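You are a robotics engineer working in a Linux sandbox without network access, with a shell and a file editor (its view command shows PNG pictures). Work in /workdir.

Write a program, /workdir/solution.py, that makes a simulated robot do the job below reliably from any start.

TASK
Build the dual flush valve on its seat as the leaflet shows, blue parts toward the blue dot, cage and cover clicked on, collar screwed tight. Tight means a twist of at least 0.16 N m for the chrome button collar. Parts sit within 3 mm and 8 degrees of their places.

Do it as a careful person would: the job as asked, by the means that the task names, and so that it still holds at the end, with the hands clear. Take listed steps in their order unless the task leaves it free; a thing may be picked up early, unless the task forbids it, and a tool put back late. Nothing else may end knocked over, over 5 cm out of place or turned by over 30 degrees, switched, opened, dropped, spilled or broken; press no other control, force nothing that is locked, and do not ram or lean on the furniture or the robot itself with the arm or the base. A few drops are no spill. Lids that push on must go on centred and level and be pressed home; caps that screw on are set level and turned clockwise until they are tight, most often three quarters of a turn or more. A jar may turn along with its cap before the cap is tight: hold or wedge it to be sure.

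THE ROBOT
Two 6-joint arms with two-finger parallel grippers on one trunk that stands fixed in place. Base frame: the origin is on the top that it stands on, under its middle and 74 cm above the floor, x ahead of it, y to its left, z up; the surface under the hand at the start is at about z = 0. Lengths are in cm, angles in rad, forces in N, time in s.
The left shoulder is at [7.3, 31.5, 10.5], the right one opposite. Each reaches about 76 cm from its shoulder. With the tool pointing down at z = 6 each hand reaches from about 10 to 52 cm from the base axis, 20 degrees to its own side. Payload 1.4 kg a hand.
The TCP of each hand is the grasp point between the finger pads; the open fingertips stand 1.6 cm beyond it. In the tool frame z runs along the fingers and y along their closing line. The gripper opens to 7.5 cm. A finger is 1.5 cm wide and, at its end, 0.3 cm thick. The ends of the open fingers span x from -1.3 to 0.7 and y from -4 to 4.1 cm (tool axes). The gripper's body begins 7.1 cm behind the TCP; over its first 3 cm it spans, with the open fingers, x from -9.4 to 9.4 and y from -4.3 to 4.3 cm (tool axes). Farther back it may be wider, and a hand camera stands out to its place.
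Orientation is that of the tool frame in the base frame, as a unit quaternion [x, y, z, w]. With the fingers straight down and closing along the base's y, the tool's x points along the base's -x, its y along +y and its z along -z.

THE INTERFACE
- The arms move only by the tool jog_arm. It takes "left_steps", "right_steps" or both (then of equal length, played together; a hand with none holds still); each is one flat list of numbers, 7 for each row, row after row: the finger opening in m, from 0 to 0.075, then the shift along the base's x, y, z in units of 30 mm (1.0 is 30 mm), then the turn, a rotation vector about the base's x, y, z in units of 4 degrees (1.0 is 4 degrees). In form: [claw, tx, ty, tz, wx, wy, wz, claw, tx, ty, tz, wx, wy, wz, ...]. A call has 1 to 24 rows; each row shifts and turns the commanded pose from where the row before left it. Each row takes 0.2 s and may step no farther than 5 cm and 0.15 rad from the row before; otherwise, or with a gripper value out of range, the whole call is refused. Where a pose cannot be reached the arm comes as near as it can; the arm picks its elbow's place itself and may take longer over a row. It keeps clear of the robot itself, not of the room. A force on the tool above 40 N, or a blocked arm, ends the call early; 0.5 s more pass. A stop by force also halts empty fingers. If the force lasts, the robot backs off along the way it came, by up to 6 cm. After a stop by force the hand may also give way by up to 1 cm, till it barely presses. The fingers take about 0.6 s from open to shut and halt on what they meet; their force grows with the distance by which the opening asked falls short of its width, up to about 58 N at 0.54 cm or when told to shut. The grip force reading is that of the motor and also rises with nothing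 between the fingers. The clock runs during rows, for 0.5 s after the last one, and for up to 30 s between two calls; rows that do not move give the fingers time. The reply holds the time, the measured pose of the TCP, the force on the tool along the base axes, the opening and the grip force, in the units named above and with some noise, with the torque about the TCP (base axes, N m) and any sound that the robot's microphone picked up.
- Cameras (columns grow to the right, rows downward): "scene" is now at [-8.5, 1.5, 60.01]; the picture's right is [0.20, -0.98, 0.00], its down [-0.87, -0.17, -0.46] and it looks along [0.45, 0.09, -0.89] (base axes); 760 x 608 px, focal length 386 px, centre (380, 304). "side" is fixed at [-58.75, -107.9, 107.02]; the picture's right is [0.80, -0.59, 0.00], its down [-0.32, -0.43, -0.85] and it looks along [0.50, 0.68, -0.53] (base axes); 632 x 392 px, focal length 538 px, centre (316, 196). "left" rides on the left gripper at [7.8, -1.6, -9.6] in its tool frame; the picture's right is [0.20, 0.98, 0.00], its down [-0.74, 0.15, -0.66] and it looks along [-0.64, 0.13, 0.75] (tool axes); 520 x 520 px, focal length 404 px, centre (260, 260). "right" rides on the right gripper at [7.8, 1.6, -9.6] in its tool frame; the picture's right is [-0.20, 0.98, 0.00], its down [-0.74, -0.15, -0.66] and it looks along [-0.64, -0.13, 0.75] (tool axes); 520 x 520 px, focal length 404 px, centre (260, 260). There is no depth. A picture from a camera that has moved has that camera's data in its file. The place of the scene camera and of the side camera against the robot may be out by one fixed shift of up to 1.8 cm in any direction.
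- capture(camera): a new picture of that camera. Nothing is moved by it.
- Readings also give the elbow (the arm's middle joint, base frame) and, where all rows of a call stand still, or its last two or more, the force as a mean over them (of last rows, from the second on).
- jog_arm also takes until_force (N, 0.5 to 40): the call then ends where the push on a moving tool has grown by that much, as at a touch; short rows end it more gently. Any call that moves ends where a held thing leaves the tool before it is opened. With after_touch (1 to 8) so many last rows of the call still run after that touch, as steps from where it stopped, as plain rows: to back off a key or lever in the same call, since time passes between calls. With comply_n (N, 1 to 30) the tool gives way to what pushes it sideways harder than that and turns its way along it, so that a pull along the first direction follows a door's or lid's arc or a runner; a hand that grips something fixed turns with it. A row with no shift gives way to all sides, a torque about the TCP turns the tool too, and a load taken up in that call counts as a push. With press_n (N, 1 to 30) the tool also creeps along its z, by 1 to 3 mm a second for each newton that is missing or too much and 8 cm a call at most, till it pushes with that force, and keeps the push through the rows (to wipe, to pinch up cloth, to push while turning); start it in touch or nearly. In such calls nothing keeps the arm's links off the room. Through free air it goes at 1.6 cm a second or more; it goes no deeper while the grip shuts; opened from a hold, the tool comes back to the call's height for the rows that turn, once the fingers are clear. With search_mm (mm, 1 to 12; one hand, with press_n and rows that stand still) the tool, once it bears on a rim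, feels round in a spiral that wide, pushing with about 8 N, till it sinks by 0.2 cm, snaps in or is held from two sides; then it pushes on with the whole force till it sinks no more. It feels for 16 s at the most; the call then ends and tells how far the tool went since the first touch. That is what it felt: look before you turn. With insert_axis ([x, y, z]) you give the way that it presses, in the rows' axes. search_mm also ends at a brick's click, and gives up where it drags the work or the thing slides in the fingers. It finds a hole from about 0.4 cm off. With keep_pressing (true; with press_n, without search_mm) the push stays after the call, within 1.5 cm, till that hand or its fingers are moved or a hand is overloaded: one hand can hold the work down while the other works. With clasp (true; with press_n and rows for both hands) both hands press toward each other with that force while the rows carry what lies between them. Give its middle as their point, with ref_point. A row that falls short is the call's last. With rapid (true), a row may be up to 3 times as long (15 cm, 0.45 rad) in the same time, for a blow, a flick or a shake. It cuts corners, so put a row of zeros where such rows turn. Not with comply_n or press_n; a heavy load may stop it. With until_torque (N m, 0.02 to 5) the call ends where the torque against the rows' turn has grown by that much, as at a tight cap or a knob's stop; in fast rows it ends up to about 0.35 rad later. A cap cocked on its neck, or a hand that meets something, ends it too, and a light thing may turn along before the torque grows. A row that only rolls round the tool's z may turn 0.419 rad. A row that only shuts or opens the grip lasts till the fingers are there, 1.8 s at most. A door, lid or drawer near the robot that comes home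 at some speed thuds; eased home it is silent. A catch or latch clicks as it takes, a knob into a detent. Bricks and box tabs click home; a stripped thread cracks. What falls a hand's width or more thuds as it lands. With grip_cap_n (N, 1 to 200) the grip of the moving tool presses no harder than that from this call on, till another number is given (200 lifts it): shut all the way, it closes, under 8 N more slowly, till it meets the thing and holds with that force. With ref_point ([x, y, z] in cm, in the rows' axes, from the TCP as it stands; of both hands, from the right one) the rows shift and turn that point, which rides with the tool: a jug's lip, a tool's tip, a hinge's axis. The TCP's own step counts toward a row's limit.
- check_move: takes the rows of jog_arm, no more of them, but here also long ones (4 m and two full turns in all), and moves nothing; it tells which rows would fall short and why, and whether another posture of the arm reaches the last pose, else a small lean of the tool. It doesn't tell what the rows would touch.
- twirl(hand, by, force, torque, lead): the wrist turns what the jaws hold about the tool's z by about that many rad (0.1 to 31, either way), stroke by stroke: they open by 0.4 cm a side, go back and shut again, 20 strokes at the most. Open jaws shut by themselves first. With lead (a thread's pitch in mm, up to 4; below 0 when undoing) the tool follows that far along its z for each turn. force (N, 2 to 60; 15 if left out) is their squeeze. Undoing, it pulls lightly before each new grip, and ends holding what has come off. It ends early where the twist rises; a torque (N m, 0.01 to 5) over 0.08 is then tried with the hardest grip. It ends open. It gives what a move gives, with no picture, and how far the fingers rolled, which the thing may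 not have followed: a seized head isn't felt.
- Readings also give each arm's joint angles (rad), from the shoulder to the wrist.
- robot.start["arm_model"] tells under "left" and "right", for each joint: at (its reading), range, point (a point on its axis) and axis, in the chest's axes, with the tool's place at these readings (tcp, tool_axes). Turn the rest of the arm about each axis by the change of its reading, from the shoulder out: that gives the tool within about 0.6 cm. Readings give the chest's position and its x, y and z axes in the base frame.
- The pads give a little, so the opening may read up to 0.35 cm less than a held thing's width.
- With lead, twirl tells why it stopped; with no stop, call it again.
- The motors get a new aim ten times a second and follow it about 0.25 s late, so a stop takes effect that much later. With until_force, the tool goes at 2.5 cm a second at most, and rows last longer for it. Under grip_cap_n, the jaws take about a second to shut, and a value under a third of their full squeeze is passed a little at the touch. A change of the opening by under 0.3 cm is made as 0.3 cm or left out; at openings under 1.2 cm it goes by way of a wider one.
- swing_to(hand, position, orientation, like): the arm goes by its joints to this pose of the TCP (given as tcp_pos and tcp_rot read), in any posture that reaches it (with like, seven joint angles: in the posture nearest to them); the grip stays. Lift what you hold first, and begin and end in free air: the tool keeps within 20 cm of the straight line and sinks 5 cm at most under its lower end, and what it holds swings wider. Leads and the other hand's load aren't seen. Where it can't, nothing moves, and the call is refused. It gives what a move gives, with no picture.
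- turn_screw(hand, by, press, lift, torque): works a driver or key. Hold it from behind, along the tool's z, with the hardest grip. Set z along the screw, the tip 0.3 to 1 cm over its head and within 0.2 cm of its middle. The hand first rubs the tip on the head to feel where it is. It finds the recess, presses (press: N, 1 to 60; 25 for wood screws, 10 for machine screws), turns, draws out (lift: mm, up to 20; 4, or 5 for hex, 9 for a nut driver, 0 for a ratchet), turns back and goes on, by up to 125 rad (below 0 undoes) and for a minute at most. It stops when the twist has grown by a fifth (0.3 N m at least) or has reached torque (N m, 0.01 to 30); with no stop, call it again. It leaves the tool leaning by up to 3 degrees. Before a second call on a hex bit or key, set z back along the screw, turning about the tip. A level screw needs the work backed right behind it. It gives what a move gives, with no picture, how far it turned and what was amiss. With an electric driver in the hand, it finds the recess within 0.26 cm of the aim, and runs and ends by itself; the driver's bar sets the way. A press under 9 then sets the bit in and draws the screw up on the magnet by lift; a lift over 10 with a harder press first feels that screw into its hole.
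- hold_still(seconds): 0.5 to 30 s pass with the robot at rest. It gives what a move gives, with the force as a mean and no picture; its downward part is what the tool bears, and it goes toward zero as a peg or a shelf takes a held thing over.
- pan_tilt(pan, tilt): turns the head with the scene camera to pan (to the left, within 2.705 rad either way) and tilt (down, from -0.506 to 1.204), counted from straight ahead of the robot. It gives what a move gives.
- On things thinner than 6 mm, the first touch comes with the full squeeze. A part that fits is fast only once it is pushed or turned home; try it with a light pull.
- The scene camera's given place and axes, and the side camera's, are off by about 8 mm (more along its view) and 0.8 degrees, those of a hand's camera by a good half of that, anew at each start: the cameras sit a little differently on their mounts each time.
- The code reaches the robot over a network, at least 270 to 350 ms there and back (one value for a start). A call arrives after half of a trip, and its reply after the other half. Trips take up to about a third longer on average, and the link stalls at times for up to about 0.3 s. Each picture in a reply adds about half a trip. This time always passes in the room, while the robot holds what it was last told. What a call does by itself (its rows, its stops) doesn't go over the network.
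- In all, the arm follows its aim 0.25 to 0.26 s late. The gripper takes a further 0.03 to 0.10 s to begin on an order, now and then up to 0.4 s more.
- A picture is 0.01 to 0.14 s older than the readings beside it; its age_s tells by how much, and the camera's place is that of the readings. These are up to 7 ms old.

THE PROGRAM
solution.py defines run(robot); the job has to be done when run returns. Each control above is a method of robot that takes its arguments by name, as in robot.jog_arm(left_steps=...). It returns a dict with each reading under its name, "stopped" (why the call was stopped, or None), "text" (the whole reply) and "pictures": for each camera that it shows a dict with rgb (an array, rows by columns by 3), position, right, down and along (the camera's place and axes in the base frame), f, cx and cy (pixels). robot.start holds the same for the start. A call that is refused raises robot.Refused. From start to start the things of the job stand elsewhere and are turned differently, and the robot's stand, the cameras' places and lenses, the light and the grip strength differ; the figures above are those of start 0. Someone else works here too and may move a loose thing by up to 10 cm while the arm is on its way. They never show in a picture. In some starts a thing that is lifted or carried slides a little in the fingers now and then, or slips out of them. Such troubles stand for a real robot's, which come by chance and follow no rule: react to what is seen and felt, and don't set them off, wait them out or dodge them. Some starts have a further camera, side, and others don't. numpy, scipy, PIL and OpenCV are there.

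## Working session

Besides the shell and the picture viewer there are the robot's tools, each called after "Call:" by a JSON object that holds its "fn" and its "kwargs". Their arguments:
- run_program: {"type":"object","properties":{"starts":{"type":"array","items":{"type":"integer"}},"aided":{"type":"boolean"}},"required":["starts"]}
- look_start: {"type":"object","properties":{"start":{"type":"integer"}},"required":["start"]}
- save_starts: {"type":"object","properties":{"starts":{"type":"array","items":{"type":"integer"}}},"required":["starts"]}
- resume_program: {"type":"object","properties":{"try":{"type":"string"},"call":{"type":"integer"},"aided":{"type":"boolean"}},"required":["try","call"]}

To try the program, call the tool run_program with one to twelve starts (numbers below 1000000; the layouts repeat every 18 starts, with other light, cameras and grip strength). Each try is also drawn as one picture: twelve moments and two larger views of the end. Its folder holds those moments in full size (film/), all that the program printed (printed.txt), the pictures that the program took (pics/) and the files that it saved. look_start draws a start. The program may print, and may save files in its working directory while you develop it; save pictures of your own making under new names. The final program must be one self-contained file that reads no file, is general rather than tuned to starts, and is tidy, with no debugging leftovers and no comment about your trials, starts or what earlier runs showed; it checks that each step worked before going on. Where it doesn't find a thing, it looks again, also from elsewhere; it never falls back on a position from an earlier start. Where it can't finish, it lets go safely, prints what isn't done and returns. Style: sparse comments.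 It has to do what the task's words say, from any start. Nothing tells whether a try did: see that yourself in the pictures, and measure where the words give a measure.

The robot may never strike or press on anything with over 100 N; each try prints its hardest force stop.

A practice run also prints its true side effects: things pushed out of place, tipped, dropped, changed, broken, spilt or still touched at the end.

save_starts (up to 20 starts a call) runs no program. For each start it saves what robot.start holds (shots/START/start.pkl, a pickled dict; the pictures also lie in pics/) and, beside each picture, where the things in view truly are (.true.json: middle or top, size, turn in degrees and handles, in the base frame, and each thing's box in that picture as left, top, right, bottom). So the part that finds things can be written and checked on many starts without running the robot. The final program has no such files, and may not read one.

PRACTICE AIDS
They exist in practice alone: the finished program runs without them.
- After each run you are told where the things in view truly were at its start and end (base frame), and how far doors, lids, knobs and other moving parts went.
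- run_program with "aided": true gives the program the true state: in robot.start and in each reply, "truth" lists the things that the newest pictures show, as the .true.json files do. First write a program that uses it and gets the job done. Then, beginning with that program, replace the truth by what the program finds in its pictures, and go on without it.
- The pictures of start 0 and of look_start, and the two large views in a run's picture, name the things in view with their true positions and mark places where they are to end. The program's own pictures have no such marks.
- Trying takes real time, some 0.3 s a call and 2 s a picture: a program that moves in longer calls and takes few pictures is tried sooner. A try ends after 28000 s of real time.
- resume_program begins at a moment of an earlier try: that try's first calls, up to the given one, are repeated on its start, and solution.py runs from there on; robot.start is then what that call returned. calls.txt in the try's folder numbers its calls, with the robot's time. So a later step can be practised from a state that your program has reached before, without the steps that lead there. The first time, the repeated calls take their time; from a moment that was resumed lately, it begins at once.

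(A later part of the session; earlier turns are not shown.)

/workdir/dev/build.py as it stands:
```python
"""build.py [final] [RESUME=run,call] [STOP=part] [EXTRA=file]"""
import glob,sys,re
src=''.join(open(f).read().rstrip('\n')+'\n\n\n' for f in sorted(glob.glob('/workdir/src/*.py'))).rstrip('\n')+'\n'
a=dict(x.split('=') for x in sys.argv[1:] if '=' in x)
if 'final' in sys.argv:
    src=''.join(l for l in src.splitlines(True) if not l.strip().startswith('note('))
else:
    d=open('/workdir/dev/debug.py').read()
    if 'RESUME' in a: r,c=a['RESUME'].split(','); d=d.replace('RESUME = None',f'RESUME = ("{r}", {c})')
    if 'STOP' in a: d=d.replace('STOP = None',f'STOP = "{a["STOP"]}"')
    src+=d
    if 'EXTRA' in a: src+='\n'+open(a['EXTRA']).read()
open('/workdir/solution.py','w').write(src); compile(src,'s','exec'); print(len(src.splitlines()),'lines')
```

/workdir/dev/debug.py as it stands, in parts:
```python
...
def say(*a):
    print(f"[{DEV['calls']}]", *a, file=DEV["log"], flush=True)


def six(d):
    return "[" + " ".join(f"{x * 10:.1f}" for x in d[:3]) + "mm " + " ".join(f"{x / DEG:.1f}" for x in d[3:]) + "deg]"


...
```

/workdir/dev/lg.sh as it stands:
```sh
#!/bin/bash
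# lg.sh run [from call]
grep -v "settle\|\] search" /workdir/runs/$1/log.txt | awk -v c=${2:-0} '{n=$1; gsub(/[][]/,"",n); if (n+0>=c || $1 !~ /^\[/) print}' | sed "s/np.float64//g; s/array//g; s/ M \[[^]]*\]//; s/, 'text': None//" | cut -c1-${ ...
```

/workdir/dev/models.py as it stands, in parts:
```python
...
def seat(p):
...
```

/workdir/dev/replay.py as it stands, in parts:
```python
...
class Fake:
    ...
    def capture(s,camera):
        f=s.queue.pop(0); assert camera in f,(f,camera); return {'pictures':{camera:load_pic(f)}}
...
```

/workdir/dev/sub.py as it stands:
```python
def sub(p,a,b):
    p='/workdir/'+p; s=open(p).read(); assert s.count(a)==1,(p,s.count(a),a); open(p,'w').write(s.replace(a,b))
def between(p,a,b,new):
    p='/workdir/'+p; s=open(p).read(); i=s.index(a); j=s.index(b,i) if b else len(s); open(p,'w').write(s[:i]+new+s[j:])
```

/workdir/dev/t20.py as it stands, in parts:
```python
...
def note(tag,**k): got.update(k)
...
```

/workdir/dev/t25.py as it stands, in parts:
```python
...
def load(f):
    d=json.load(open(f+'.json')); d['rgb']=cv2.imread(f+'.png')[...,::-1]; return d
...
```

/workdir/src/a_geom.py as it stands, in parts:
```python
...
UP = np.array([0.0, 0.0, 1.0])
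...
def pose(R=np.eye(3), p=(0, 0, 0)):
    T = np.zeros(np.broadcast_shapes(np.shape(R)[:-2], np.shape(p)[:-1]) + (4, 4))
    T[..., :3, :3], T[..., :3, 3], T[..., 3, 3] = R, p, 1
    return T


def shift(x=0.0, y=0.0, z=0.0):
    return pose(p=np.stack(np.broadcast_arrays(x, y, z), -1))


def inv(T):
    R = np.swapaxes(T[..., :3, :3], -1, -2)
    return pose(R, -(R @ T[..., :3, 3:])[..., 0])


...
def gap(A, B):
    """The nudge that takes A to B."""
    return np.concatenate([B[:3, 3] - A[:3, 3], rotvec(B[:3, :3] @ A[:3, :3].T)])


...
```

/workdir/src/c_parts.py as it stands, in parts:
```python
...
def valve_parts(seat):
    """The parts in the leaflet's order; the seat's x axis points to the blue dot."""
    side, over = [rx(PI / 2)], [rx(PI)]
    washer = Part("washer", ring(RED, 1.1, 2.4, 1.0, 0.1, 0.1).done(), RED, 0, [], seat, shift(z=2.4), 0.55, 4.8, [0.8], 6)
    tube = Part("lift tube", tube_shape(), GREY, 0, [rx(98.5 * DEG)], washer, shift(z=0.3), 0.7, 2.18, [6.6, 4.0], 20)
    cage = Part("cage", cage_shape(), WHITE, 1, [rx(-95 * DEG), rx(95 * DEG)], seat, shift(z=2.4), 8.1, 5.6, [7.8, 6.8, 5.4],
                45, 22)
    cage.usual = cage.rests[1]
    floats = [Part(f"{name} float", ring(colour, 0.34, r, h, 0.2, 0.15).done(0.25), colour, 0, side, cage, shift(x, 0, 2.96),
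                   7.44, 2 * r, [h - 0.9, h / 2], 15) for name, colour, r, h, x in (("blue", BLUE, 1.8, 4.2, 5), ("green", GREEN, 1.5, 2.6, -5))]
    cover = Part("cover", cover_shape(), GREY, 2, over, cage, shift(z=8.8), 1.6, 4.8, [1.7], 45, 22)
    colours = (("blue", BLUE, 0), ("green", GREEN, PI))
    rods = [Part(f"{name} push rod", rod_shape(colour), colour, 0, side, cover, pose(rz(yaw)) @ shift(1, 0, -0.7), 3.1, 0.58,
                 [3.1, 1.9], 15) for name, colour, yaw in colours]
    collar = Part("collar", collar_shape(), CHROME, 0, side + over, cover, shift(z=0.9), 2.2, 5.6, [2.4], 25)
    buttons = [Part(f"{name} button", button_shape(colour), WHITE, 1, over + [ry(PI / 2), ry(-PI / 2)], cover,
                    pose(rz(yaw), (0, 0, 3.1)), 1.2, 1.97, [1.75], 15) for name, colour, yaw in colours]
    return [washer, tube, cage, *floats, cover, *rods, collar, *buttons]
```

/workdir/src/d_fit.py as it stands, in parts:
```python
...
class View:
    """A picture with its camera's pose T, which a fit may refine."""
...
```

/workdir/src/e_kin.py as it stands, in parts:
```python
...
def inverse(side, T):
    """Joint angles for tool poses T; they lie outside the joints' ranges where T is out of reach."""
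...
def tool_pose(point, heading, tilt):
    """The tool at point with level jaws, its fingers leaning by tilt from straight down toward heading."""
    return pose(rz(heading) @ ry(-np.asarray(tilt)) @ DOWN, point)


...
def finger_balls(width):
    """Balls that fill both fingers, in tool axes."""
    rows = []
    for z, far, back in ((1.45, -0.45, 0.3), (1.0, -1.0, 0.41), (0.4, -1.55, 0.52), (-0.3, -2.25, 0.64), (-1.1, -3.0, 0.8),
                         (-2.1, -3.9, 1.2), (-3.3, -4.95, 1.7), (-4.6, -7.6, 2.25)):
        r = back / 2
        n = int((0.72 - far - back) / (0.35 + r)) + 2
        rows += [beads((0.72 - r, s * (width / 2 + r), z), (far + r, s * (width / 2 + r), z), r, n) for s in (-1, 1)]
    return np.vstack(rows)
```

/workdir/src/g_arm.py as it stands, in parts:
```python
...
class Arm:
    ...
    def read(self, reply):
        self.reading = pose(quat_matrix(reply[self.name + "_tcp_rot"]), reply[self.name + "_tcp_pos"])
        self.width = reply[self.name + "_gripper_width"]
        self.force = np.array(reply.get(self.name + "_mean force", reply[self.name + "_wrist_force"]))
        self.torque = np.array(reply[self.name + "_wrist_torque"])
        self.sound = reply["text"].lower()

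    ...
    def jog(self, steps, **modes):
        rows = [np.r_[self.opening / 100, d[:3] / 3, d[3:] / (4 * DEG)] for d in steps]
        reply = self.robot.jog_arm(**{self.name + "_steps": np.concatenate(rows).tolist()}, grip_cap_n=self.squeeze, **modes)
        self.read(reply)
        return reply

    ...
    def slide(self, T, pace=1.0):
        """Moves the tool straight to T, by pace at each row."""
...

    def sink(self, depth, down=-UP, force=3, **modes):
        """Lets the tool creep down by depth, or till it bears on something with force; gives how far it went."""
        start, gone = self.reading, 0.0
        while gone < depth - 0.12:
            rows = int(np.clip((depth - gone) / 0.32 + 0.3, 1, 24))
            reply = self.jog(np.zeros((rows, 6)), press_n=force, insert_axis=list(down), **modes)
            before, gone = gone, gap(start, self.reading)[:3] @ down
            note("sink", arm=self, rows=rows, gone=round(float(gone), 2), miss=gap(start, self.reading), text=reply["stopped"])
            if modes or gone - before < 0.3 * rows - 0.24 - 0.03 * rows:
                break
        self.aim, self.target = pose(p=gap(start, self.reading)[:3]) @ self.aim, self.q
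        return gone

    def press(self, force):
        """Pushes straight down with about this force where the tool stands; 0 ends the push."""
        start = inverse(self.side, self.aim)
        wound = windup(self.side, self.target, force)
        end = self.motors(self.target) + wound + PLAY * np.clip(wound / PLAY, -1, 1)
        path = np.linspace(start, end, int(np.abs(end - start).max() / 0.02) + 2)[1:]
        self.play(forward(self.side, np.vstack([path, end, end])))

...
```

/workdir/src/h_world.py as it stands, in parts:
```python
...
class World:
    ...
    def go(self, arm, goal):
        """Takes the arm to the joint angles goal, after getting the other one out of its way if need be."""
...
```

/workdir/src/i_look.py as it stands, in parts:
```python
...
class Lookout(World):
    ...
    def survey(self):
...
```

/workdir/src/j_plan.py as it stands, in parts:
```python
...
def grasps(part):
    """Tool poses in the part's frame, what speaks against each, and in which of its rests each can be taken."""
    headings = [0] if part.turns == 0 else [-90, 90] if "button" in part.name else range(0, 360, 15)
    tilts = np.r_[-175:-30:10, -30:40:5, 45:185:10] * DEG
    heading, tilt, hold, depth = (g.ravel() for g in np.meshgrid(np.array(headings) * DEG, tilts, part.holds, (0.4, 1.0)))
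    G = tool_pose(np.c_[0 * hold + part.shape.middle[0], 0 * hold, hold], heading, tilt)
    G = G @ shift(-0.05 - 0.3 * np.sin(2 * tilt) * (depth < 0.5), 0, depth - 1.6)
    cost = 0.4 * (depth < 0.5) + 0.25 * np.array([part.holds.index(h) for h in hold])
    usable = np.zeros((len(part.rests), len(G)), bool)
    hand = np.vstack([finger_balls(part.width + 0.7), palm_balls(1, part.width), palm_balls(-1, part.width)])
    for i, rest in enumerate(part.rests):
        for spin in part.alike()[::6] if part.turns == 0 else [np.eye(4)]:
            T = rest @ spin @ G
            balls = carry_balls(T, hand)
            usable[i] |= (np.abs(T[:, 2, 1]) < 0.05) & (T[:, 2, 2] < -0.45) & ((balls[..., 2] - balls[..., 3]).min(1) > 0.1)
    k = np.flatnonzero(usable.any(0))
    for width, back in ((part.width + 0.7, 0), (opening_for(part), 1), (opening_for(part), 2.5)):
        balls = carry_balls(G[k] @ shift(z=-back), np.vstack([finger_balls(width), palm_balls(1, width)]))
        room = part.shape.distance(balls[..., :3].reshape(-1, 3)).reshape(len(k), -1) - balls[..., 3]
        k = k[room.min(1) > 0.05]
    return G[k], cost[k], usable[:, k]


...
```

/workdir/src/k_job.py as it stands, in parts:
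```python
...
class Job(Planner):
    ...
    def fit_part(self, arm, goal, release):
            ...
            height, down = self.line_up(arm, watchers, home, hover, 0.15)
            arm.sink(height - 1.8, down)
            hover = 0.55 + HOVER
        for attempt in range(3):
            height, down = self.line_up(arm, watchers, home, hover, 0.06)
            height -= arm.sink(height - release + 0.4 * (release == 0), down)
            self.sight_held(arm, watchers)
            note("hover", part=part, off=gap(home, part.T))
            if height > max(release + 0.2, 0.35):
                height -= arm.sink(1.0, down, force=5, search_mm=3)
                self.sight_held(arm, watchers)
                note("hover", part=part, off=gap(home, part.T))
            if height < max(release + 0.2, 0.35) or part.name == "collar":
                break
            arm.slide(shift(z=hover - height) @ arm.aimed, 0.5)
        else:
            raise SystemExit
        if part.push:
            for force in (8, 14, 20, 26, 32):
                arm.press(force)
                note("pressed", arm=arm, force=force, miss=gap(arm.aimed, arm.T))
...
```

View /workdir/v/a.jpg

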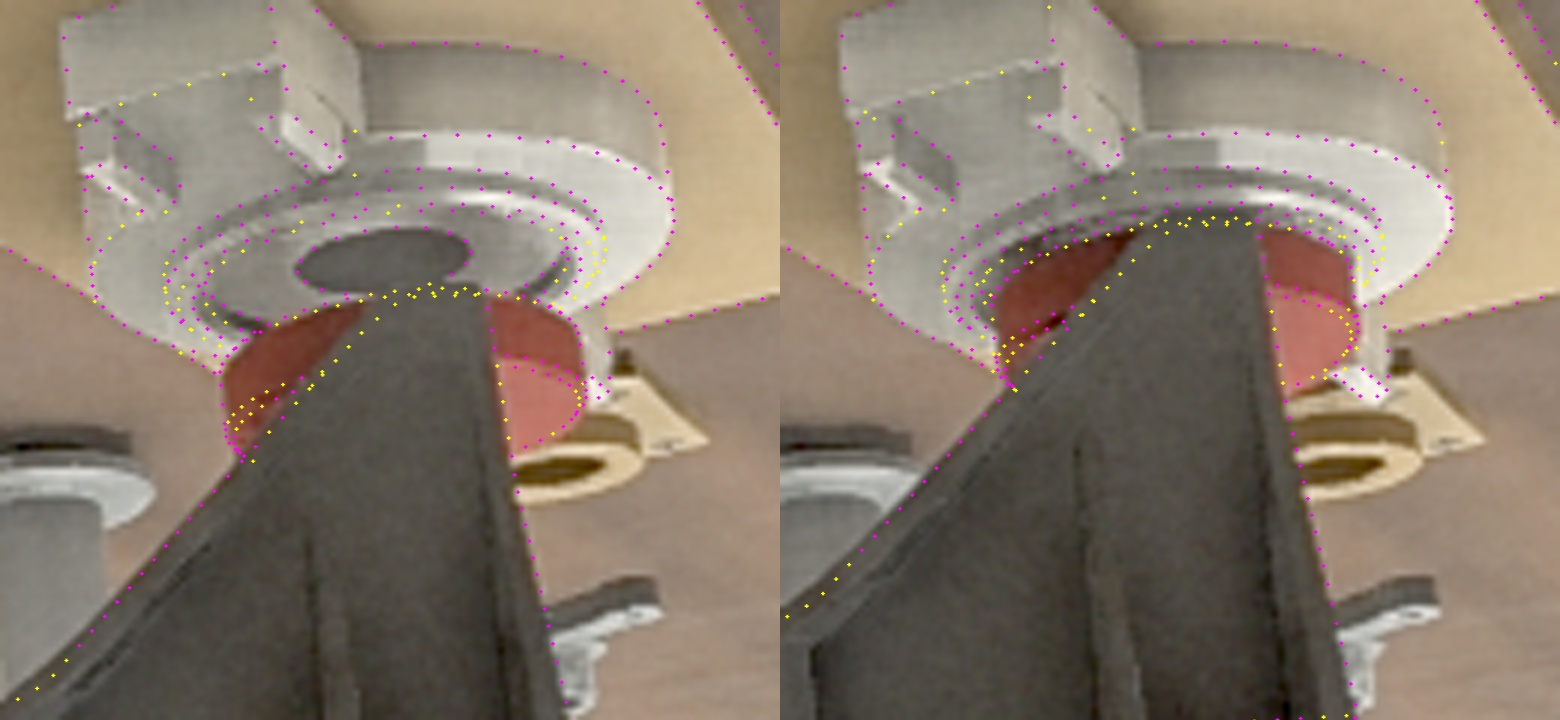

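```bash
cd /workdir && dev/lg.sh 017_start3 | tail -22; cat runs/017_start3/printed.txt | tail -20; grep -h "left the tool" runs/*/log.txt | cut -c1-150; grep -l "left the tool" runs/*/log.txt; grep -h "gripped" runs/01[0-7]*/log.txt | cut -c1-120 | head -30
```

```text
[57] plan washer left cost 0.8+1.9 tilt -0 tcp z 2.00 at [12.45 19.59 -0.  ] 0.15 []
[59] inspect washer score 0.78 edges 0.73 164 moved [-1.5 2.9 2.2mm 0.3 0.3 0.0deg] z 0.22
[61]   at grasp {} [-0.1 -0.0 1.4mm -0.3 -0.6 0.1deg] F [ 0.7 -0.3  0.7] w 6.99 
[62]   gripped {}  F [ 0.48 -0.12  1.85] w 4.6 
[63]    REPLY stopped in row 6 (left hand): the held thing left the tool; the commanded pose is now the measured one ['stopped in row 6 (left hand): the held thing left the tool; the commanded pose is now the measured one']
[63] Traceback (most recent call last):
  File "solution.py", line 1934, in run
    real_run(Spy(robot))
  File "solution.py", line 1798, in run
    job.build(part)
  File "solution.py", line 1786, in build
    arm, goal, release = self.pick(part)
  File "solution.py", line 1702, in pick
    arm.slide(shift(z=3) @ arm.aimed, 0.6)
  File "solution.py", line 1086, in slide
    self.follow(path)
  File "solution.py", line 1061, in follow
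    self.play(forward(self.side, np.vstack([commands, commands[-1]])))
  File "solution.py", line 1053, in play
    raise Trouble(f"the {self.name} arm stopped short ({reply['stopped'] or 'out of reach'})")
<run_path>.Trouble: the left arm stopped short (stopped in row 6 (left hand): the held thing left the tool; the commanded pose is now the measured one)
[63] end 79s
<run_path>.Trouble: the left arm stopped short (stopped in row 6 (left hand): the held thing left the tool; the commanded pose is now the measured one)
[63]    REPLY stopped in row 6 (left hand): the held thing left the tool; the commanded pose is now the measured one ['stopped in row 6 (left hand): t
<run_path>.Trouble: the left arm stopped short (stopped in row 6 (left hand): the held thing left the tool; the commanded pose is now the measured one
runs/017_start3/log.txt
[65]   gripped {}  F [0.19 0.67 1.46] M [-0.01  0.   -0.02] w 4.61 []
[65]   gripped {}  F [0.14 0.17 0.86] M [-0.06  0.01 -0.01] w 4.61 []
[105]   gripped {}  F [0.13 0.1  0.87] M [0.04 0.01 0.01] w 2.1 []
[132]   gripped {}  F [-2.58  3.42 -0.15] M [-0.05 -0.06  0.  ] w 5.5 []
[148]   gripped {}  F [ 0.56 -0.28  2.18] M [-0.03  0.09  0.03] w 5.52 []
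[200]   gripped {}  F [-0.11 -0.16  0.77] M [0.04 0.01 0.  ] w 3.31 []
[246]   gripped {}  F [-0.51 -0.27  0.66] M [-0.01 -0.01  0.03] w 2.86 []
[290]   gripped {}  F [-0.99 -0.91  1.56] M [ 0.03 -0.02 -0.06] w 4.64 []
[61]   gripped {}  F [0.71 0.76 1.79] M [ 0.06  0.06 -0.03] w 4.56 []
[103]   gripped {}  F [-0.06  0.09  1.43] M [ 0.    0.07 -0.04] w 2.11 []
[143]   gripped {}  F [ 0.82 -1.05  2.16] M [ 0.01  0.06 -0.01] w 5.53 []
[64]   gripped {}  F [0.4  0.48 1.34] M [-0.04  0.02 -0.01] w 4.61 
[62]   gripped {}  F [ 0.48 -0.12  1.85] M [ 0.03 -0.01  0.  ] w 4.6 
```

```bash
cd /workdir && cat dev/sub.py && cat > /tmp/e1.py <<'EOF'
exec(open('/workdir/dev/sub.py').read())
sub('src/e_kin.py','((1.45, -0.45, 0.3), (1.0, -1.0, 0.41)','((1.57, -0.45, 0.3), (1.05, -1.05, 0.41)')
sub('src/j_plan.py','0, depth - 1.6)','0, depth - 1.72)')
sub('src/c_parts.py','4.8, [0.8], 6)','4.8, [0.85], 8)')
between('src/g_arm.py','    def sink(self','    def press(self','''    def sink(self, depth, down=-UP, force=3, **modes):
        """Lets the tool creep down by depth, or till it bears on something with force; gives how far it went."""
        start, gone = self.reading, 0.0
        while gone < depth - 0.2:
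            rows = int(np.clip((depth - gone) / 0.31 + 0.9, 2, 24))
            reply = self.jog(np.zeros((rows, 6)), press_n=force, insert_axis=list(down), **modes)
            before, gone = gone, gap(start, self.reading)[:3] @ down
            note("sink", arm=self, rows=rows, gone=round(float(gone), 2), miss=gap(start, self.reading), text=reply["stopped"])
            if modes or gone - before < 0.2 * (rows - 1.3):
                break
        self.aim, self.target = pose(p=gap(start, self.reading)[:3]) @ self.aim, self.q
        return gone

''')
sub('src/k_job.py','''            if height > max(release + 0.2, 0.35):''','''            if height > max(release + 0.2, 0.5):''')
sub('src/k_job.py','''            if height < max(release + 0.2, 0.35) or''','''            if height < max(release + 0.2, 0.5) or''')
EOF
python3 /tmp/e1.py && python3 dev/build.py RESUME=017_start0,59
```

```text
def sub(p,a,b):
    p='/workdir/'+p; s=open(p).read(); assert s.count(a)==1,(p,s.count(a),a); open(p,'w').write(s.replace(a,b))
def between(p,a,b,new):
    p='/workdir/'+p; s=open(p).read(); i=s.index(a); j=s.index(b,i) if b else len(s); open(p,'w').write(s[:i]+new+s[j:])
1942 lines
```

Call:
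{"fn": "resume_program", "kwargs": {"try": "017_start0", "call": 59}}

```text
start 0: the program ran to its end; ended at 620 s after 225 calls; force stops 0; side effects: none; picture: runs/018_start0/film.png
truly, at the start (base frame, cm): red valve washer middle [21.2, 47.9, 0.5], turned -165.0 degrees; grey lift tube middle [39.7, 27.7, 3.9], turned 123.0 degrees; blue float middle [15.9, 6.0, 2.1], turned -40.0 degrees; green float middle [14.7, 19.5, 1.3], turned 11.0 degrees; blue push rod middle [22.3, -4.6, 2.5], turned -90.0 degrees; blue dotted button middle [20.5, 39.5, 1.1], turned 121.0 degrees; green push rod middle [22.3, -8.8, 2.5], turned -90.0 degrees; green dotted button middle [31.3, -0.9, 1.1], turned 161.0 degrees; valve cage middle [47.7, -20.1, 3.1], turned -129.0 degrees; grey valve cover middle [38.1, 49.5, 1.2], turned -151.0 degrees; chrome button collar middle [3.4, 10.0, 1.7], turned 144.0 degrees
truly, at the end (base frame, cm): red valve washer middle [28.3, 16.7, 2.9], turned 122.0 degrees; grey lift tube middle [28.3, 16.7, 6.7], turned 94.0 degrees; blue float middle [28.3, 21.8, 7.5], turned -51.0 degrees; green float middle [28.3, 11.8, 6.7], turned -61.0 degrees; blue dotted button middle [20.5, 39.5, 1.1], turned 121.0 degrees; green push rod middle [22.3, -8.8, 2.5], turned -90.0 degrees; green dotted button middle [31.3, -0.9, 1.1], turned 161.0 degrees; valve cage middle [28.3, 16.8, 7.6], turned -90.0 degrees; grey valve cover middle [38.3, 49.4, 1.2], turned -148.0 degrees; chrome button collar middle [3.4, 10.0, 1.7], turned 144.0 degrees; valve leaflet middle [57.9, 24.6, 13.3], turned -89.0 degrees
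<run_path>.Trouble: the jaws did not close on the cover
```

```bash
cd /workdir && dev/lg.sh 018_start0 0 200 | grep -v "^\[[0-9]*\] held"
```

```text
[59] ===== washer 47s
[59] plan washer left cost 0.7+1.1 tilt -0 tcp z 2.17 at [20.97 48.73 -0.  ] 0.15 []
[61] inspect washer score 0.71 edges 0.63 162 moved [-3.4 3.3 2.5mm 0.7 0.1 0.0deg] z 0.25
[63]   at grasp {} [0.2 -0.2 1.0mm 0.2 -0.0 0.1deg] F [0.2 0.9 1.2] w 7.01 
[64]   gripped {}  F [-0.02 -0.26  0.63] w 4.61 
[69]   hover washer [-0.5 1.2 -0.2mm -0.4 0.3 0.0deg]
[78]   hover washer [-1.0 -0.7 0.5mm -0.3 0.1 -0.0deg]
[88]   hover washer [-0.3 0.5 -0.1mm -0.2 -0.1 0.0deg]
[89]   sink {'rows': 4, 'gone': 0.81} [0.4 -1.7 -8.1mm 0.3 0.2 -0.2deg] F [0.19 0.45 1.18] w 4.61 
[90]   sink {'rows': 2, 'gone': 1.05} [0.4 -1.7 -10.5mm 0.3 0.2 -0.2deg] F [0.35 0.4  3.17] w 4.61 
[92]   hover washer [-0.8 -0.9 2.3mm 0.7 -0.0 -2.0deg]
[96] placed washer own 0.67/145 0.71/44 base 0.69/464 0.66/305
[96]   result washer [-0.7 -0.3 0.2mm -0.1 -0.6 -0.0deg]
[96] ===== lift tube 83s
[96] plan lift tube left cost 0.0+0.0 tilt 10 tcp z 7.32 at [40.15 28.99  0.  ] 0.0 []
[98] inspect lift tube score 0.69 edges 0.69 166 moved [-1.5 2.9 3.6mm 0.3 -1.0 0.0deg] z 0.36
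[100]   at grasp {} [0.0 -0.2 0.1mm 0.0 -0.3 -0.1deg] F [0.8 0.4 1.8] w 4.4 
[101]   gripped {}  F [ 0.07 -0.18  0.7 ] w 2.1 
[106]   hover lift tube [-3.0 1.9 -3.7mm 0.7 1.5 0.0deg]
[113]   hover lift tube [0.3 0.1 -0.1mm -0.1 -0.1 -0.0deg]
[114]   sink {'rows': 6, 'gone': 1.25} [1.0 -1.4 -12.5mm 0.1 0.0 -0.0deg] F [ 0.62 -0.11  2.23] w 2.1 
[115]   sink {'rows': 2, 'gone': 1.26} [1.2 -1.4 -12.6mm -0.0 -0.1 -0.0deg] F [ 0.79 -0.06  4.58] w 2.1 
[117]   hover lift tube [0.7 -0.6 0.9mm 0.0 0.2 -0.1deg]
[121] placed lift tube own 0.59/176 0.52/87 base 0.43/64 0.43/22
[121]   result lift tube [0.9 -0.6 0.6mm 0.2 0.7 0.0deg]
[121] ===== cage 103s
[121] plan cage left cost 1.2+7.3 tilt -45 tcp z 8.27 at [ 53.77 -22.44   3.57]  [(([12., 58.]), (1.0))]
[125] inspect cage score 0.48 edges 0.58 424 moved [3.1 5.5 7.7mm -0.9 -0.8 1.0deg] z 4.34
[127]   at grasp {} [-1.6 -2.0 -0.4mm 0.6 0.3 -0.4deg] F [-4.   4.6 -0.2] w 6.9 
[128]   gripped {}  F [-2.8   3.21  0.08] w 5.54 
[136]   sink {'rows': 9, 'gone': 0.53} [1.0 1.9 -5.3mm 0.8 -0.7 0.1deg] F [-0.31 -0.43  2.18] w 5.54 
[136]   set down {} [1.3 -0.4 5.7mm -0.3 -0.0 -0.1deg] F [-0.31 -0.43  2.18] w 5.54 
[139] plan cage left cost 0.3+0.6 tilt 20 tcp z 8.49 at [12.13 57.75  0.  ] 0.0 []
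[141] inspect cage score 0.46 edges 0.69 438 moved [0.2 3.0 4.6mm 1.5 1.1 -1.2deg] z 0.46
[143]   at grasp {} [1.1 1.8 2.4mm 0.3 0.0 -0.2deg] F [0.7 0.3 1.5] w 6.93 
[144]   gripped {}  F [ 0.34 -0.72  2.08] w 5.52 
[151]   hover cage [-2.3 1.3 -5.2mm 1.1 1.0 0.7deg]
[155]   hover cage [-1.4 0.3 -1.4mm 0.1 0.5 0.2deg]
[156]   sink {'rows': 23, 'gone': 7.13} [-0.1 -1.5 -71.3mm 0.1 0.0 0.2deg] F [ 2.54 -0.81  1.39] w 5.52 
[158]   hover cage [-2.0 -0.0 2.0mm 0.3 0.7 0.1deg]
[162]   hover cage [-0.5 1.0 -0.9mm 0.0 -0.0 -0.0deg]
[167]   hover cage [-1.2 0.7 -0.7mm -0.1 0.3 -0.2deg]
[171]   hover cage [-1.1 0.2 -0.8mm -0.1 0.3 0.1deg]
[178]   hover cage [-0.8 0.4 0.6mm -0.1 -0.2 0.1deg]
[179]   sink {'rows': 6, 'gone': 1.1} [1.2 -1.5 -11.0mm -0.1 -0.2 0.1deg] F [0.53 0.25 3.11] w 5.52 
[180]   sink {'rows': 2, 'gone': 1.1} [1.3 -1.5 -11.0mm -0.1 -0.2 0.1deg] F [0.33 0.46 5.4 ] w 5.52 
[182]   hover cage [0.2 0.0 1.4mm -0.5 -0.5 -0.0deg]
[183]   pressed {'force': 8} [0.0 1.7 -0.7mm 0.2 0.0 0.2deg] F [ 1.97 -1.73 10.73] w 5.52 
[184]   pressed {'force': 14} [0.0 2.3 -1.6mm 0.3 0.1 0.2deg] F [ 0.9  -1.87 15.02] w 5.52 
[185]   pressed {'force': 20} [-2.2 3.6 -3.6mm 0.5 0.7 0.2deg] F [ 0.75 -1.91 20.21] w 5.52 
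[186]    REPLY None ['heard: snap']
[186]   pressed {'force': 26} [-3.2 3.3 -7.5mm 0.8 1.0 -0.0deg] F [ 2.95 -1.48 22.01] w 5.52 ['heard: snap']
[187]   pressed {'force': 32} [-3.2 3.5 -8.2mm 0.8 1.2 0.1deg] F [ 1.56 -1.87 26.1 ] w 5.52 
[192] placed cage own 0.68/197 0.71/261 base 0.75/68 0.73/235
[192]   result cage [0.2 -0.3 0.9mm 0.4 0.2 0.1deg]
[192] ===== blue float 189s
[192] plan blue float left cost 0.2+1.2 tilt 20 tcp z 3.99 at [16.61  6.7  -0.  ] 0.6 []
[196] inspect blue float score 0.72 edges 0.66 121 moved [0.9 -2.2 1.0mm -0.5 0.0 -0.0deg] z 0.10
[198]   at grasp {} [-1.4 -2.0 1.3mm -0.5 0.5 -0.3deg] F [-0.2 -0.3  2.1] w 5.82 
[199]   gripped {}  F [-0.01 -0.13  0.3 ] w 3.31 
[205]   hover blue float [2.2 -2.4 -0.0mm 0.5 0.5 0.0deg]
[214]   hover blue float [-0.8 1.8 -0.7mm -0.1 0.0 0.0deg]
[218]   hover blue float [-0.6 1.1 -0.3mm 0.1 0.2 0.0deg]
[221]   hover blue float [-1.4 1.2 0.3mm 0.0 0.1 0.0deg]
[225]   hover blue float [-0.8 0.5 0.0mm -0.2 0.2 0.0deg]
[226]   sink {'rows': 24, 'gone': 6.38} [0.9 -1.4 -63.8mm 0.1 0.0 0.1deg] F [ 2.48 -0.02  1.66] w 3.31 
[227]   sink {'rows': 4, 'gone': 7.32} [0.8 -1.6 -73.2mm -0.0 -0.2 0.1deg] F [1.83 0.03 1.49] w 3.31 
[228]   sink {'rows': 2, 'gone': 7.72} [1.2 -1.3 -77.2mm 0.1 -0.3 0.1deg] F [1.7  0.05 1.27] w 3.31 
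[230]   hover blue float [-0.6 1.2 3.7mm -0.2 0.0 0.2deg]
[234] placed blue float own 0.55/127 0.63/31 base 0.69/196 0.71/296
[234]   result blue float [-0.4 0.8 0.3mm 0.2 0.3 0.0deg]
[234] ===== green float 240s
[234] plan green float left cost 0.1+0.4 tilt 10 tcp z 2.42 at [15.07 20.16  0.  ] 0.0 []
[238] inspect green float score 0.82 edges 0.83 103 moved [-0.3 -1.3 0.7mm 0.0 0.0 0.0deg] z 0.07
[240]   at grasp {} [-1.4 -2.1 2.7mm -0.6 -0.4 -0.2deg] F [0.  0.  1.2] w 5.22 
[241]   gripped {}  F [-0.4   0.01  0.65] w 2.86 
[247]   hover green float [-0.8 -0.5 -1.8mm 1.5 0.4 -0.0deg]
[252]   hover green float [-0.3 2.0 -0.7mm 0.1 0.2 0.0deg]
[255]   hover green float [-0.9 1.1 -1.2mm 0.0 0.2 0.0deg]
[258]   hover green float [-0.6 1.3 -0.7mm -0.1 0.4 0.0deg]
[267]   hover green float [-1.1 1.1 -0.1mm -0.1 -0.3 -0.0deg]
[268]   sink {'rows': 24, 'gone': 6.77} [1.5 -2.4 -67.6mm -0.6 -0.8 0.2deg] F [ 1.84 -1.25  1.64] w 2.86 
[269]   sink {'rows': 6, 'gone': 8.02} [1.5 -3.0 -80.1mm -0.9 -1.2 0.1deg] F [ 0.68 -0.6   3.01] w 2.86 
[270]   sink {'rows': 2, 'gone': 8.01} [1.6 -2.9 -80.0mm -0.9 -1.2 0.1deg] F [ 0.22 -0.1   4.62] w 2.86 
[272]   hover green float [0.2 -0.3 0.5mm -1.0 -1.1 -0.0deg]
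[276] placed green float own 0.69/56 0.78/45 base 0.70/122 0.69/170
[276]   result green float [0.3 -0.3 0.7mm 0.1 -0.0 -0.0deg]
[276] ===== cover 281s
[276] plan cover left cost 0.6+0.1 tilt 15 tcp z 3.03 at [37.92 50.71 -0.  ] 0.0 []
[279] inspect cover score 0.68 edges 0.75 346 moved [-1.9 7.7 3.3mm 2.1 0.1 0.8deg] z 0.33
[281]   at grasp {} [-0.2 -0.5 4.2mm 0.2 -0.3 -0.3deg] F [-1.1 -1.4 -0.3] w 6.96 
[284] Traceback (most recent call last):
  File "solution.py", line 1934, in run
    real_run(Spy(robot))
  File "solution.py", line 1798, in run
    job.build(part)
  File "solution.py", line 1786, in build
    arm, goal, release = self.pick(part)
  File "solution.py", line 1698, in pick
    raise Trouble(f"the jaws did not close on the {part.name}")
<run_path>.Trouble: the jaws did not close on the cover
[284] end 290s
```

```bash
cd /workdir && awk '{n=$1; gsub(/[][]/,"",n); if (n+0>=200 && n+0<=268) print}' runs/018_start0/log.txt | sed "s/np.float64//g; s/array//g; s/ F \[.*//; s/own.*grip/grip/" | cut -c1-200
```

```text
[205] held blue float grip [-1.0 0.1 1.1mm -0.1 0.1 0.0deg] local [-0.8 3.0 -1.1mm -0.5 -0.5 0.2deg]
[205]   hover blue float [2.2 -2.4 -0.0mm 0.5 0.5 0.0deg]
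[206]   settle {'q': ([ 2.9, -5.5,  6.2, -1. ,  0.4, -3.9]), 'run_up': ([ 12., -12.,  28., -23.,  12.,  12.])} [-1.3 -0.2 -0.5mm 0.0 -0.1 -0.4deg]
[207]   settle {'q': ([-3.6, -5. ,  7.7, -3.4, -2.8, -2.7]), 'run_up': ([ 12., -12.,  28., -23.,  12.,  12.])} [-0.7 0.5 -0.9mm -0.1 -0.1 0.0deg]
[208]   settle {'q': ([-0.9, -8.4,  8.9, -4.6, -1. ,  0.3]), 'run_up': ([ 12., -12.,  28., -23.,  12.,  12.])} [-1.0 0.2 -0.5mm -0.1 -0.2 0.1deg]
[209]   settle {'q': ([-0.2,  1.6,  2.4, -2.2, -5.5, -2.3]), 'run_up': ([ 12., -12.,  28., -23.,  12.,  12.])} [-0.0 -1.0 -0.9mm -0.3 0.1 -0.2deg]
[210]   settle {'q': ([-2.7,  5.2, -7.3,  3.7,  0.9,  0.3]), 'run_up': ([ 12., -12.,  28., -23.,  12.,  12.])} [1.0 0.6 0.7mm 0.1 0.1 0.2deg]
[211]   settle {'q': ([-5.9,  4.9, -6.4,  6.7, -0.9, -3.2]), 'run_up': ([ 12., -12.,  28., -23.,  12.,  12.])} [0.2 1.3 0.5mm 0.0 0.2 0.2deg]
[212]   settle {'q': ([ 2.3, -2.1,  1.8, -2.9,  0.3,  3.2]), 'run_up': ([ 12., -12.,  28., -23.,  12.,  12.])} [0.0 -0.6 0.0mm -0.0 -0.1 0.0deg]
[214] held blue float grip [0.0 -0.0 -0.0mm 0.0 -0.0 -0.0deg] local [-1.1 1.7 -0.9mm -0.5 -0.6 -0.0deg]
[214]   hover blue float [-0.8 1.8 -0.7mm -0.1 0.0 0.0deg]
[215]   settle {'q': ([ 3.4, -8.2, 10. , -4.6,  2.6,  1.2]), 'run_up': ([ 12., -12.,  28., -23.,  12.,  12.])} [-1.4 0.0 -0.9mm 0.1 -0.2 -0.1deg]
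[216]   settle {'q': ([-0.2,  3.6, -3.2,  2. ,  1.6, -0.2]), 'run_up': ([ 12., -12.,  28., -23.,  12.,  12.])} [0.4 0.3 0.0mm 0.1 0.1 0.0deg]
[218] held blue float grip [-0.0 0.0 0.0mm -0.0 0.0 0.0deg] local [-1.0 1.7 -0.7mm -0.5 -0.6 -0.1deg]
[218]   hover blue float [-0.6 1.1 -0.3mm 0.1 0.2 0.0deg]
[219]   settle {'q': ([ 0.5, -0.3, -1.3,  2.1,  1.9,  2. ]), 'run_up': ([ 12., -12.,  28., -23.,  12.,  12.])} [-0.3 0.3 0.3mm 0.1 0.0 0.1deg]
[221] held blue float grip [0.0 0.0 -0.0mm -0.0 -0.0 0.0deg] local [-1.2 1.9 -1.1mm -0.5 -0.6 -0.0deg]
[221]   hover blue float [-1.4 1.2 0.3mm 0.0 0.1 0.0deg]
[222]   settle {'q': ([ 3.4, -4. ,  4.6, -2.5,  1.2,  1. ]), 'run_up': ([ 12., -12.,  28., -23.,  12.,  12.])} [-0.7 -0.4 -0.3mm 0.0 -0.1 -0.1deg]
[223]   settle {'q': ([-1.9,  3.7, -5. ,  4.6, -4.8, -4.4]), 'run_up': ([ 12., -12.,  28., -23.,  12.,  12.])} [0.1 -0.4 0.5mm -0.2 0.2 -0.2deg]
[225] held blue float grip [0.0 0.0 -0.0mm -0.0 0.0 0.0deg] local [-1.2 1.9 -0.8mm -0.5 -0.6 -0.0deg]
[225]   hover blue float [-0.8 0.5 0.0mm -0.2 0.2 0.0deg]
[226]   sink {'rows': 24, 'gone': 6.38, 'text': None} [0.9 -1.4 -63.8mm 0.1 0.0 0.1deg]
[227]   sink {'rows': 4, 'gone': 7.32, 'text': None} [0.8 -1.6 -73.2mm -0.0 -0.2 0.1deg]
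[228]   sink {'rows': 2, 'gone': 7.72, 'text': None} [1.2 -1.3 -77.2mm 0.1 -0.3 0.1deg]
[230] held blue float grip [-0.1 -0.1 0.0mm 0.1 -0.1 -0.0deg] local [-0.4 1.2 -1.2mm -0.4 -0.4 -0.1deg]
[230]   hover blue float [-0.6 1.2 3.7mm -0.2 0.0 0.2deg]
[234] placed blue float own 0.55/127 0.63/31 base 0.69/196 0.71/296
[234]   result blue float [-0.4 0.8 0.3mm 0.2 0.3 0.0deg]
[234] ===== green float 240s
[234] plan green float left cost 0.1+0.4 tilt 10 tcp z 2.42 at [15.07 20.16  0.  ] 0.0 []
[238] inspect green float score 0.82 edges 0.83 103 moved [-0.3 -1.3 0.7mm 0.0 0.0 0.0deg] z 0.07
[240]   at grasp {} [-1.4 -2.1 2.7mm -0.6 -0.4 -0.2deg]
[241]   gripped {} 
[247] held green float grip [1.3 0.0 0.8mm 0.0 0.4 -0.0deg] local [0.4 3.2 -0.1mm -1.0 -0.4 0.1deg]
[247]   hover green float [-0.8 -0.5 -1.8mm 1.5 0.4 -0.0deg]
[248]   settle {'q': ([-0.7, -3. , 11.7, -4.9,  0.5, -1.3]), 'run_up': ([ 12., -12.,  27., -24.,  12.,  12.])} [-1.0 1.2 -2.1mm 0.2 0.1 -0.0deg]
[249]   settle {'q': ([ 2.3,  3.9,  1. ,  3.1,  4.3, -1.5]), 'run_up': ([ 12., -12.,  27., -24.,  12.,  12.])} [-0.6 0.7 -1.2mm 0.5 0.2 -0.2deg]
[250]   settle {'q': ([ 0.1,  0.8, -0. ,  0.6, -1.1,  1.4]), 'run_up': ([ 12., -12.,  27., -24.,  12.,  12.])} [-0.3 -0.1 -0.2mm -0.0 0.1 0.1deg]
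[252] held green float grip [-0.1 0.1 0.1mm -0.1 0.0 0.0deg] local [-0.4 2.0 0.0mm -1.0 -0.5 -0.0deg]
[252]   hover green float [-0.3 2.0 -0.7mm 0.1 0.2 0.0deg]
[253]   settle {'q': ([-0.9,  1.5,  2.7, -1.9, -1.1, -2.6]), 'run_up': ([ 12., -12.,  27., -24.,  12.,  12.])} [0.1 0.1 -1.1mm 0.0 0.1 -0.1deg]
[255] held green float grip [0.0 -0.0 -0.1mm 0.0 0.0 -0.0deg] local [-0.3 2.2 -0.1mm -1.0 -0.5 0.0deg]
[255]   hover green float [-0.9 1.1 -1.2mm 0.0 0.2 0.0deg]
[256]   settle {'q': ([-4.1,  4.1, -4.1,  4.5, -6.3, -7.1]), 'run_up': ([ 12., -12.,  27., -24.,  12.,  12.])} [0.2 0.2 -0.1mm -0.1 0.4 -0.2deg]
[258] held green float grip [-0.0 0.0 0.0mm -0.1 -0.0 0.0deg] local [-0.4 1.9 0.2mm -1.1 -0.5 0.0deg]
[258]   hover green float [-0.6 1.3 -0.7mm -0.1 0.4 0.0deg]
[259]   settle {'q': ([ 1.8, -2.6,  1.3, -1. ,  0.8,  3.5]), 'run_up': ([ 12., -12.,  27., -24.,  12.,  12.])} [-0.5 -0.3 0.4mm -0.1 -0.1 0.1deg]
[260]   settle {'q': ([ 2.4, -0.9,  2.3,  0.3,  0.5,  4. ]), 'run_up': ([ 12., -12.,  27., -24.,  12.,  12.])} [-1.0 -0.1 -0.3mm 0.1 0.1 0.1deg]
[261]   settle {'q': ([ 2.7, -4.2,  3.6, -1. ,  4.6, -0.4]), 'run_up': ([ 12., -12.,  27., -24.,  12.,  12.])} [-0.4 0.5 0.3mm 0.1 -0.2 -0.1deg]
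[262]   settle {'q': ([ 3.1,  5.6, -5.8,  1.8,  2.7,  6.1]), 'run_up': ([ 12., -12.,  27., -24.,  12.,  12.])} [0.3 -1.1 -0.0mm 0.2 0.0 0.2deg]
[263]   settle {'q': ([-0.9,  6.1, -6.5,  2.1, -2. ,  0.9]), 'run_up': ([ 12., -12.,  27., -24.,  12.,  12.])} [0.8 -0.8 -0.0mm -0.0 0.2 0.1deg]
[264]   settle {'q': ([-0.4,  0.5,  1.2,  2.3, -0.4, -1.6]), 'run_up': ([ 12., -12.,  27., -24.,  12.,  12.])} [-0.6 0.6 -0.4mm 0.1 0.2 -0.1deg]
[265]   settle {'q': ([ 1.4, -5.1,  6.8, -5.9,  3. ,  4.6]), 'run_up': ([ 12., -12.,  27., -24.,  12.,  12.])} [-0.2 0.2 -0.3mm -0.0 -0.2 0.2deg]
[267] held green float grip [-0.0 0.0 0.0mm -0.1 -0.0 0.0deg] local [-0.1 1.9 -0.2mm -1.0 -0.4 -0.0deg]
[267]   hover green float [-1.1 1.1 -0.1mm -0.1 -0.3 -0.0deg]
[268]   sink {'rows': 24, 'gone': 6.77, 'text': None} [1.5 -2.4 -67.6mm -0.6 -0.8 0.2deg]
```

```bash
cd /workdir && cat > /tmp/x1.py <<'EOF'
def real_run(robot):
    job = Job(robot); job.survey()
    arm = job.arms[0]
    say("start keys", [k for k in robot.start if "left" in k])
    for k in range(3):
        T = arm.aimed
        arm.slide(shift(1.0 * (-1) ** k, 0, 2.0 * (-1) ** k) @ T)
        r0 = arm.reading
        for w in range(3):
            rep = robot.capture(camera="left")
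            if k == 0 and w == 0: say(list(rep), rep["text"])
            v = View(rep["pictures"]["left"])
            say("pic", six(gap(r0, v.T @ inv(arm.given_mount))))
            arm.read(robot.hold_still(seconds=0.5 + 3 * w))
            say("still", six(gap(r0, arm.reading)), "mount", six(gap(arm.given_mount, inv(arm.reading) @ v.T)))
EOF
python3 dev/build.py RESUME=017_start0,59 EXTRA=/tmp/x1.py
```

```text
1958 lines
```

Call:
{"fn": "resume_program", "kwargs": {"try": "017_start0", "call": 59}}

```text
start 0: the program ran to its end; ended at 168 s after 0 calls; force stops 0; side effects: none; picture: runs/019_start0/film.png
truly, at the start (base frame, cm): red valve washer middle [21.2, 47.9, 0.5], turned -165.0 degrees; grey lift tube middle [39.7, 27.7, 3.9], turned 123.0 degrees; blue float middle [15.9, 6.0, 2.1], turned -40.0 degrees; green float middle [14.7, 19.5, 1.3], turned 11.0 degrees; blue push rod middle [22.3, -4.6, 2.5], turned -90.0 degrees; blue dotted button middle [20.5, 39.5, 1.1], turned 121.0 degrees; green push rod middle [22.3, -8.8, 2.5], turned -90.0 degrees; green dotted button middle [31.3, -0.9, 1.1], turned 161.0 degrees; valve cage middle [47.7, -20.1, 3.1], turned -129.0 degrees; grey valve cover middle [38.1, 49.5, 1.2], turned -151.0 degrees; chrome button collar middle [3.4, 10.0, 1.7], turned 144.0 degrees
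truly, at the end (base frame, cm): red valve washer middle [21.2, 47.9, 0.5], turned -165.0 degrees; grey lift tube middle [39.7, 27.7, 3.9], turned 123.0 degrees; blue float middle [15.9, 6.0, 2.1], turned -40.0 degrees; green float middle [14.7, 19.5, 1.3], turned 11.0 degrees; blue push rod middle [22.3, -4.6, 2.5], turned -90.0 degrees; blue dotted button middle [20.5, 39.5, 1.1], turned 121.0 degrees; green push rod middle [22.3, -8.8, 2.5], turned -90.0 degrees; green dotted button middle [31.3, -0.9, 1.1], turned 161.0 degrees; valve cage middle [47.7, -20.1, 3.1], turned -129.0 degrees; grey valve cover middle [38.1, 49.5, 1.2], turned -151.0 degrees; chrome button collar middle [3.4, 10.0, 1.7], turned 144.0 degrees; valve leaflet middle [57.9, 24.6, 13.3], turned -89.0 degrees
<run_path>.Trouble: the left arm cannot reach that far
```

```bash
cd /workdir && cat runs/019_start0/log.txt | cut -c1-900
```

```text
[59] start keys ['left_tcp_pos', 'left_tcp_rot', 'left_wrist_force', 'left_wrist_torque', 'left_gripper_width', 'left_finger_force', 'left_joint angles', 'left_elbow']
[59] Traceback (most recent call last):
  File "solution.py", line 1934, in run
    real_run(Spy(robot))
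  File "solution.py", line 1950, in real_run
    arm.slide(shift(1.0 * (-1) ** k, 0, 2.0 * (-1) ** k) @ T)
  File "solution.py", line 1085, in slide
    raise Trouble(f"the {self.name} arm cannot reach that far")
<run_path>.Trouble: the left arm cannot reach that far
[59] end 0s
```

```bash
cd /workdir && python3 - <<'EOF'
s=open('/tmp/x1.py').read()
s=s.replace("    for k in range(3):\n        T = arm.aimed","    job.go(arm, inverse(arm.side, tool_pose(job.seat.T[:3,3]+[0,0,14], 0, 0.2)))\n    for k in range(3):\n        T = arm.aimed")
open('/tmp/x1.py','w').write(s)
EOF
python3 dev/build.py RESUME=017_start0,59 EXTRA=/tmp/x1.py
```

```text
1959 lines
```

Call:
{"fn": "resume_program", "kwargs": {"try": "017_start0", "call": 59}}

```text
start 0: the program ran to its end; ended at 221 s after 22 calls; force stops 0; side effects: none; picture: runs/020_start0/film.png
truly, at the start (base frame, cm): red valve washer middle [21.2, 47.9, 0.5], turned -165.0 degrees; grey lift tube middle [39.7, 27.7, 3.9], turned 123.0 degrees; blue float middle [15.9, 6.0, 2.1], turned -40.0 degrees; green float middle [14.7, 19.5, 1.3], turned 11.0 degrees; blue push rod middle [22.3, -4.6, 2.5], turned -90.0 degrees; blue dotted button middle [20.5, 39.5, 1.1], turned 121.0 degrees; green push rod middle [22.3, -8.8, 2.5], turned -90.0 degrees; green dotted button middle [31.3, -0.9, 1.1], turned 161.0 degrees; valve cage middle [47.7, -20.1, 3.1], turned -129.0 degrees; grey valve cover middle [38.1, 49.5, 1.2], turned -151.0 degrees; chrome button collar middle [3.4, 10.0, 1.7], turned 144.0 degrees
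truly, at the end (base frame, cm): red valve washer middle [21.2, 47.9, 0.5], turned -165.0 degrees; grey lift tube middle [39.7, 27.7, 3.9], turned 123.0 degrees; blue float middle [15.9, 6.0, 2.1], turned -40.0 degrees; green float middle [14.7, 19.5, 1.3], turned 11.0 degrees; blue push rod middle [22.3, -4.6, 2.5], turned -90.0 degrees; blue dotted button middle [20.5, 39.5, 1.1], turned 121.0 degrees; green push rod middle [22.3, -8.8, 2.5], turned -90.0 degrees; green dotted button middle [31.3, -0.9, 1.1], turned 161.0 degrees; valve cage middle [47.7, -20.1, 3.1], turned -129.0 degrees; grey valve cover middle [38.1, 49.5, 1.2], turned -151.0 degrees; chrome button collar middle [3.4, 10.0, 1.7], turned 144.0 degrees; valve leaflet middle [57.9, 24.6, 13.3], turned -89.0 degrees
```

```bash
cd /workdir && cat runs/020_start0/log.txt | cut -c1-900; cat runs/017_start0/pics/000_left.json; python3 -c "
import pickle
s=pickle.load(open('runs/017_start0/start.pkl','rb')); print(s['text'][:700])"
```

```text
[59] start keys ['left_tcp_pos', 'left_tcp_rot', 'left_wrist_force', 'left_wrist_torque', 'left_gripper_width', 'left_finger_force', 'left_joint angles', 'left_elbow']
[62] ['stopped', 'text', 'taken', 'pictures'] taken
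[62] pic [0.1 -0.2 -0.2mm 0.0 0.0 -0.1deg]
[63] still [0.1 0.0 0.1mm 0.0 0.0 0.0deg] mount [0.1 -0.1 0.3mm -0.0 0.0 0.1deg]
[64] pic [0.2 -0.2 -0.1mm 0.0 -0.0 -0.1deg]
[65] still [0.4 0.0 0.3mm 0.0 0.0 0.0deg] mount [0.3 -0.1 0.3mm -0.0 -0.0 0.1deg]
[66] pic [0.4 -0.2 0.2mm 0.0 -0.0 -0.0deg]
[67] still [0.6 0.1 0.8mm -0.0 -0.1 0.1deg] mount [0.2 -0.0 0.5mm -0.0 0.1 0.2deg]
[69] pic [0.0 -0.5 -0.2mm 0.1 -0.0 -0.0deg]
[70] still [-0.1 0.0 0.0mm 0.0 0.1 -0.1deg] mount [0.1 -0.7 0.5mm -0.1 -0.1 -0.1deg]
[71] pic [-0.1 -0.5 -0.3mm 0.1 -0.0 -0.0deg]
[72] still [-0.2 0.1 -0.2mm 0.1 0.1 0.0deg] mount [0.2 -0.4 0.3mm 0.1 -0.1 0.0deg]
[73] pic [-0.2 -0.4 -0.4mm 0.1 -0.0 -0.0deg]
[74] still [-0.5 0.2 -0.3mm 0.1 0.1 0.0deg] mount [-0.0 -0.5 0.4mm 0.0 -0.1 0.0deg]
[76] pic [0.3 -0.2 -0.0mm -0.0 -0.1 -0.1deg]
[77] still [0.1 0.0 0.1mm 0.0 -0.1 0.0deg] mount [-0.1 -0.0 0.2mm 0.0 -0.0 0.1deg]
[78] pic [0.4 -0.2 -0.0mm -0.0 -0.1 -0.1deg]
[79] still [0.4 0.0 0.3mm 0.0 -0.1 0.0deg] mount [0.1 -0.0 0.3mm 0.0 -0.0 0.1deg]
[80] pic [0.7 -0.2 0.2mm -0.0 -0.2 -0.1deg]
[81] still [0.9 0.1 0.6mm 0.0 -0.1 0.0deg] mount [0.4 -0.1 0.4mm 0.1 -0.1 0.0deg]
[81] end 16s
{"position": [13.39, 50.05, 22.21], "right": [-0.2055, 0.9787, 0.005], "down": [0.7445, 0.1529, 0.6499], "along": [0.6352, 0.1372, -0.76], "f": 403.7, "cx": 260.0, "cy": 260.0, "age_s": 0.028}clock: 0.0
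left_tcp_pos: [21.05, 51.59, 12.47]
left_tcp_rot: [-0.001, 1.0, 0.001, -0.004]
left_wrist_force: [0.4, 1.6, 0.2]
left_wrist_torque: [0.03, -0.01, -0.01]
left_gripper_width: 7.5
left_finger_force: 0.1
left_joint angles: [-0.834, 0.075, 0.0, 1.751, 1.321, 1.578, -0.831]
left_elbow: [8.71, 32.9, 36.81]
right_tcp_pos: [39.73, -29.43, 12.51]
right_tcp_rot: [0.002, 1.0, 0.006, -0.019]
right_wrist_force: [-0.1, -1.1, 1.3]
right_wrist_torque: [0.0, 0.06, 0.03]
right_gripper_width: 7.5
right_finger_force: 0.1
right_joint angles: [0.009, 0.469, 0.0, 1.251, 1.459, 1.559, 0.012]
right_elbow: [19.89, -29.9, 34.1]
chest position: [0.01, -0.01, 10.49]
chest axes: [[1.0, 0.0, 0.0], [0.0, 1.0, 0.0
```

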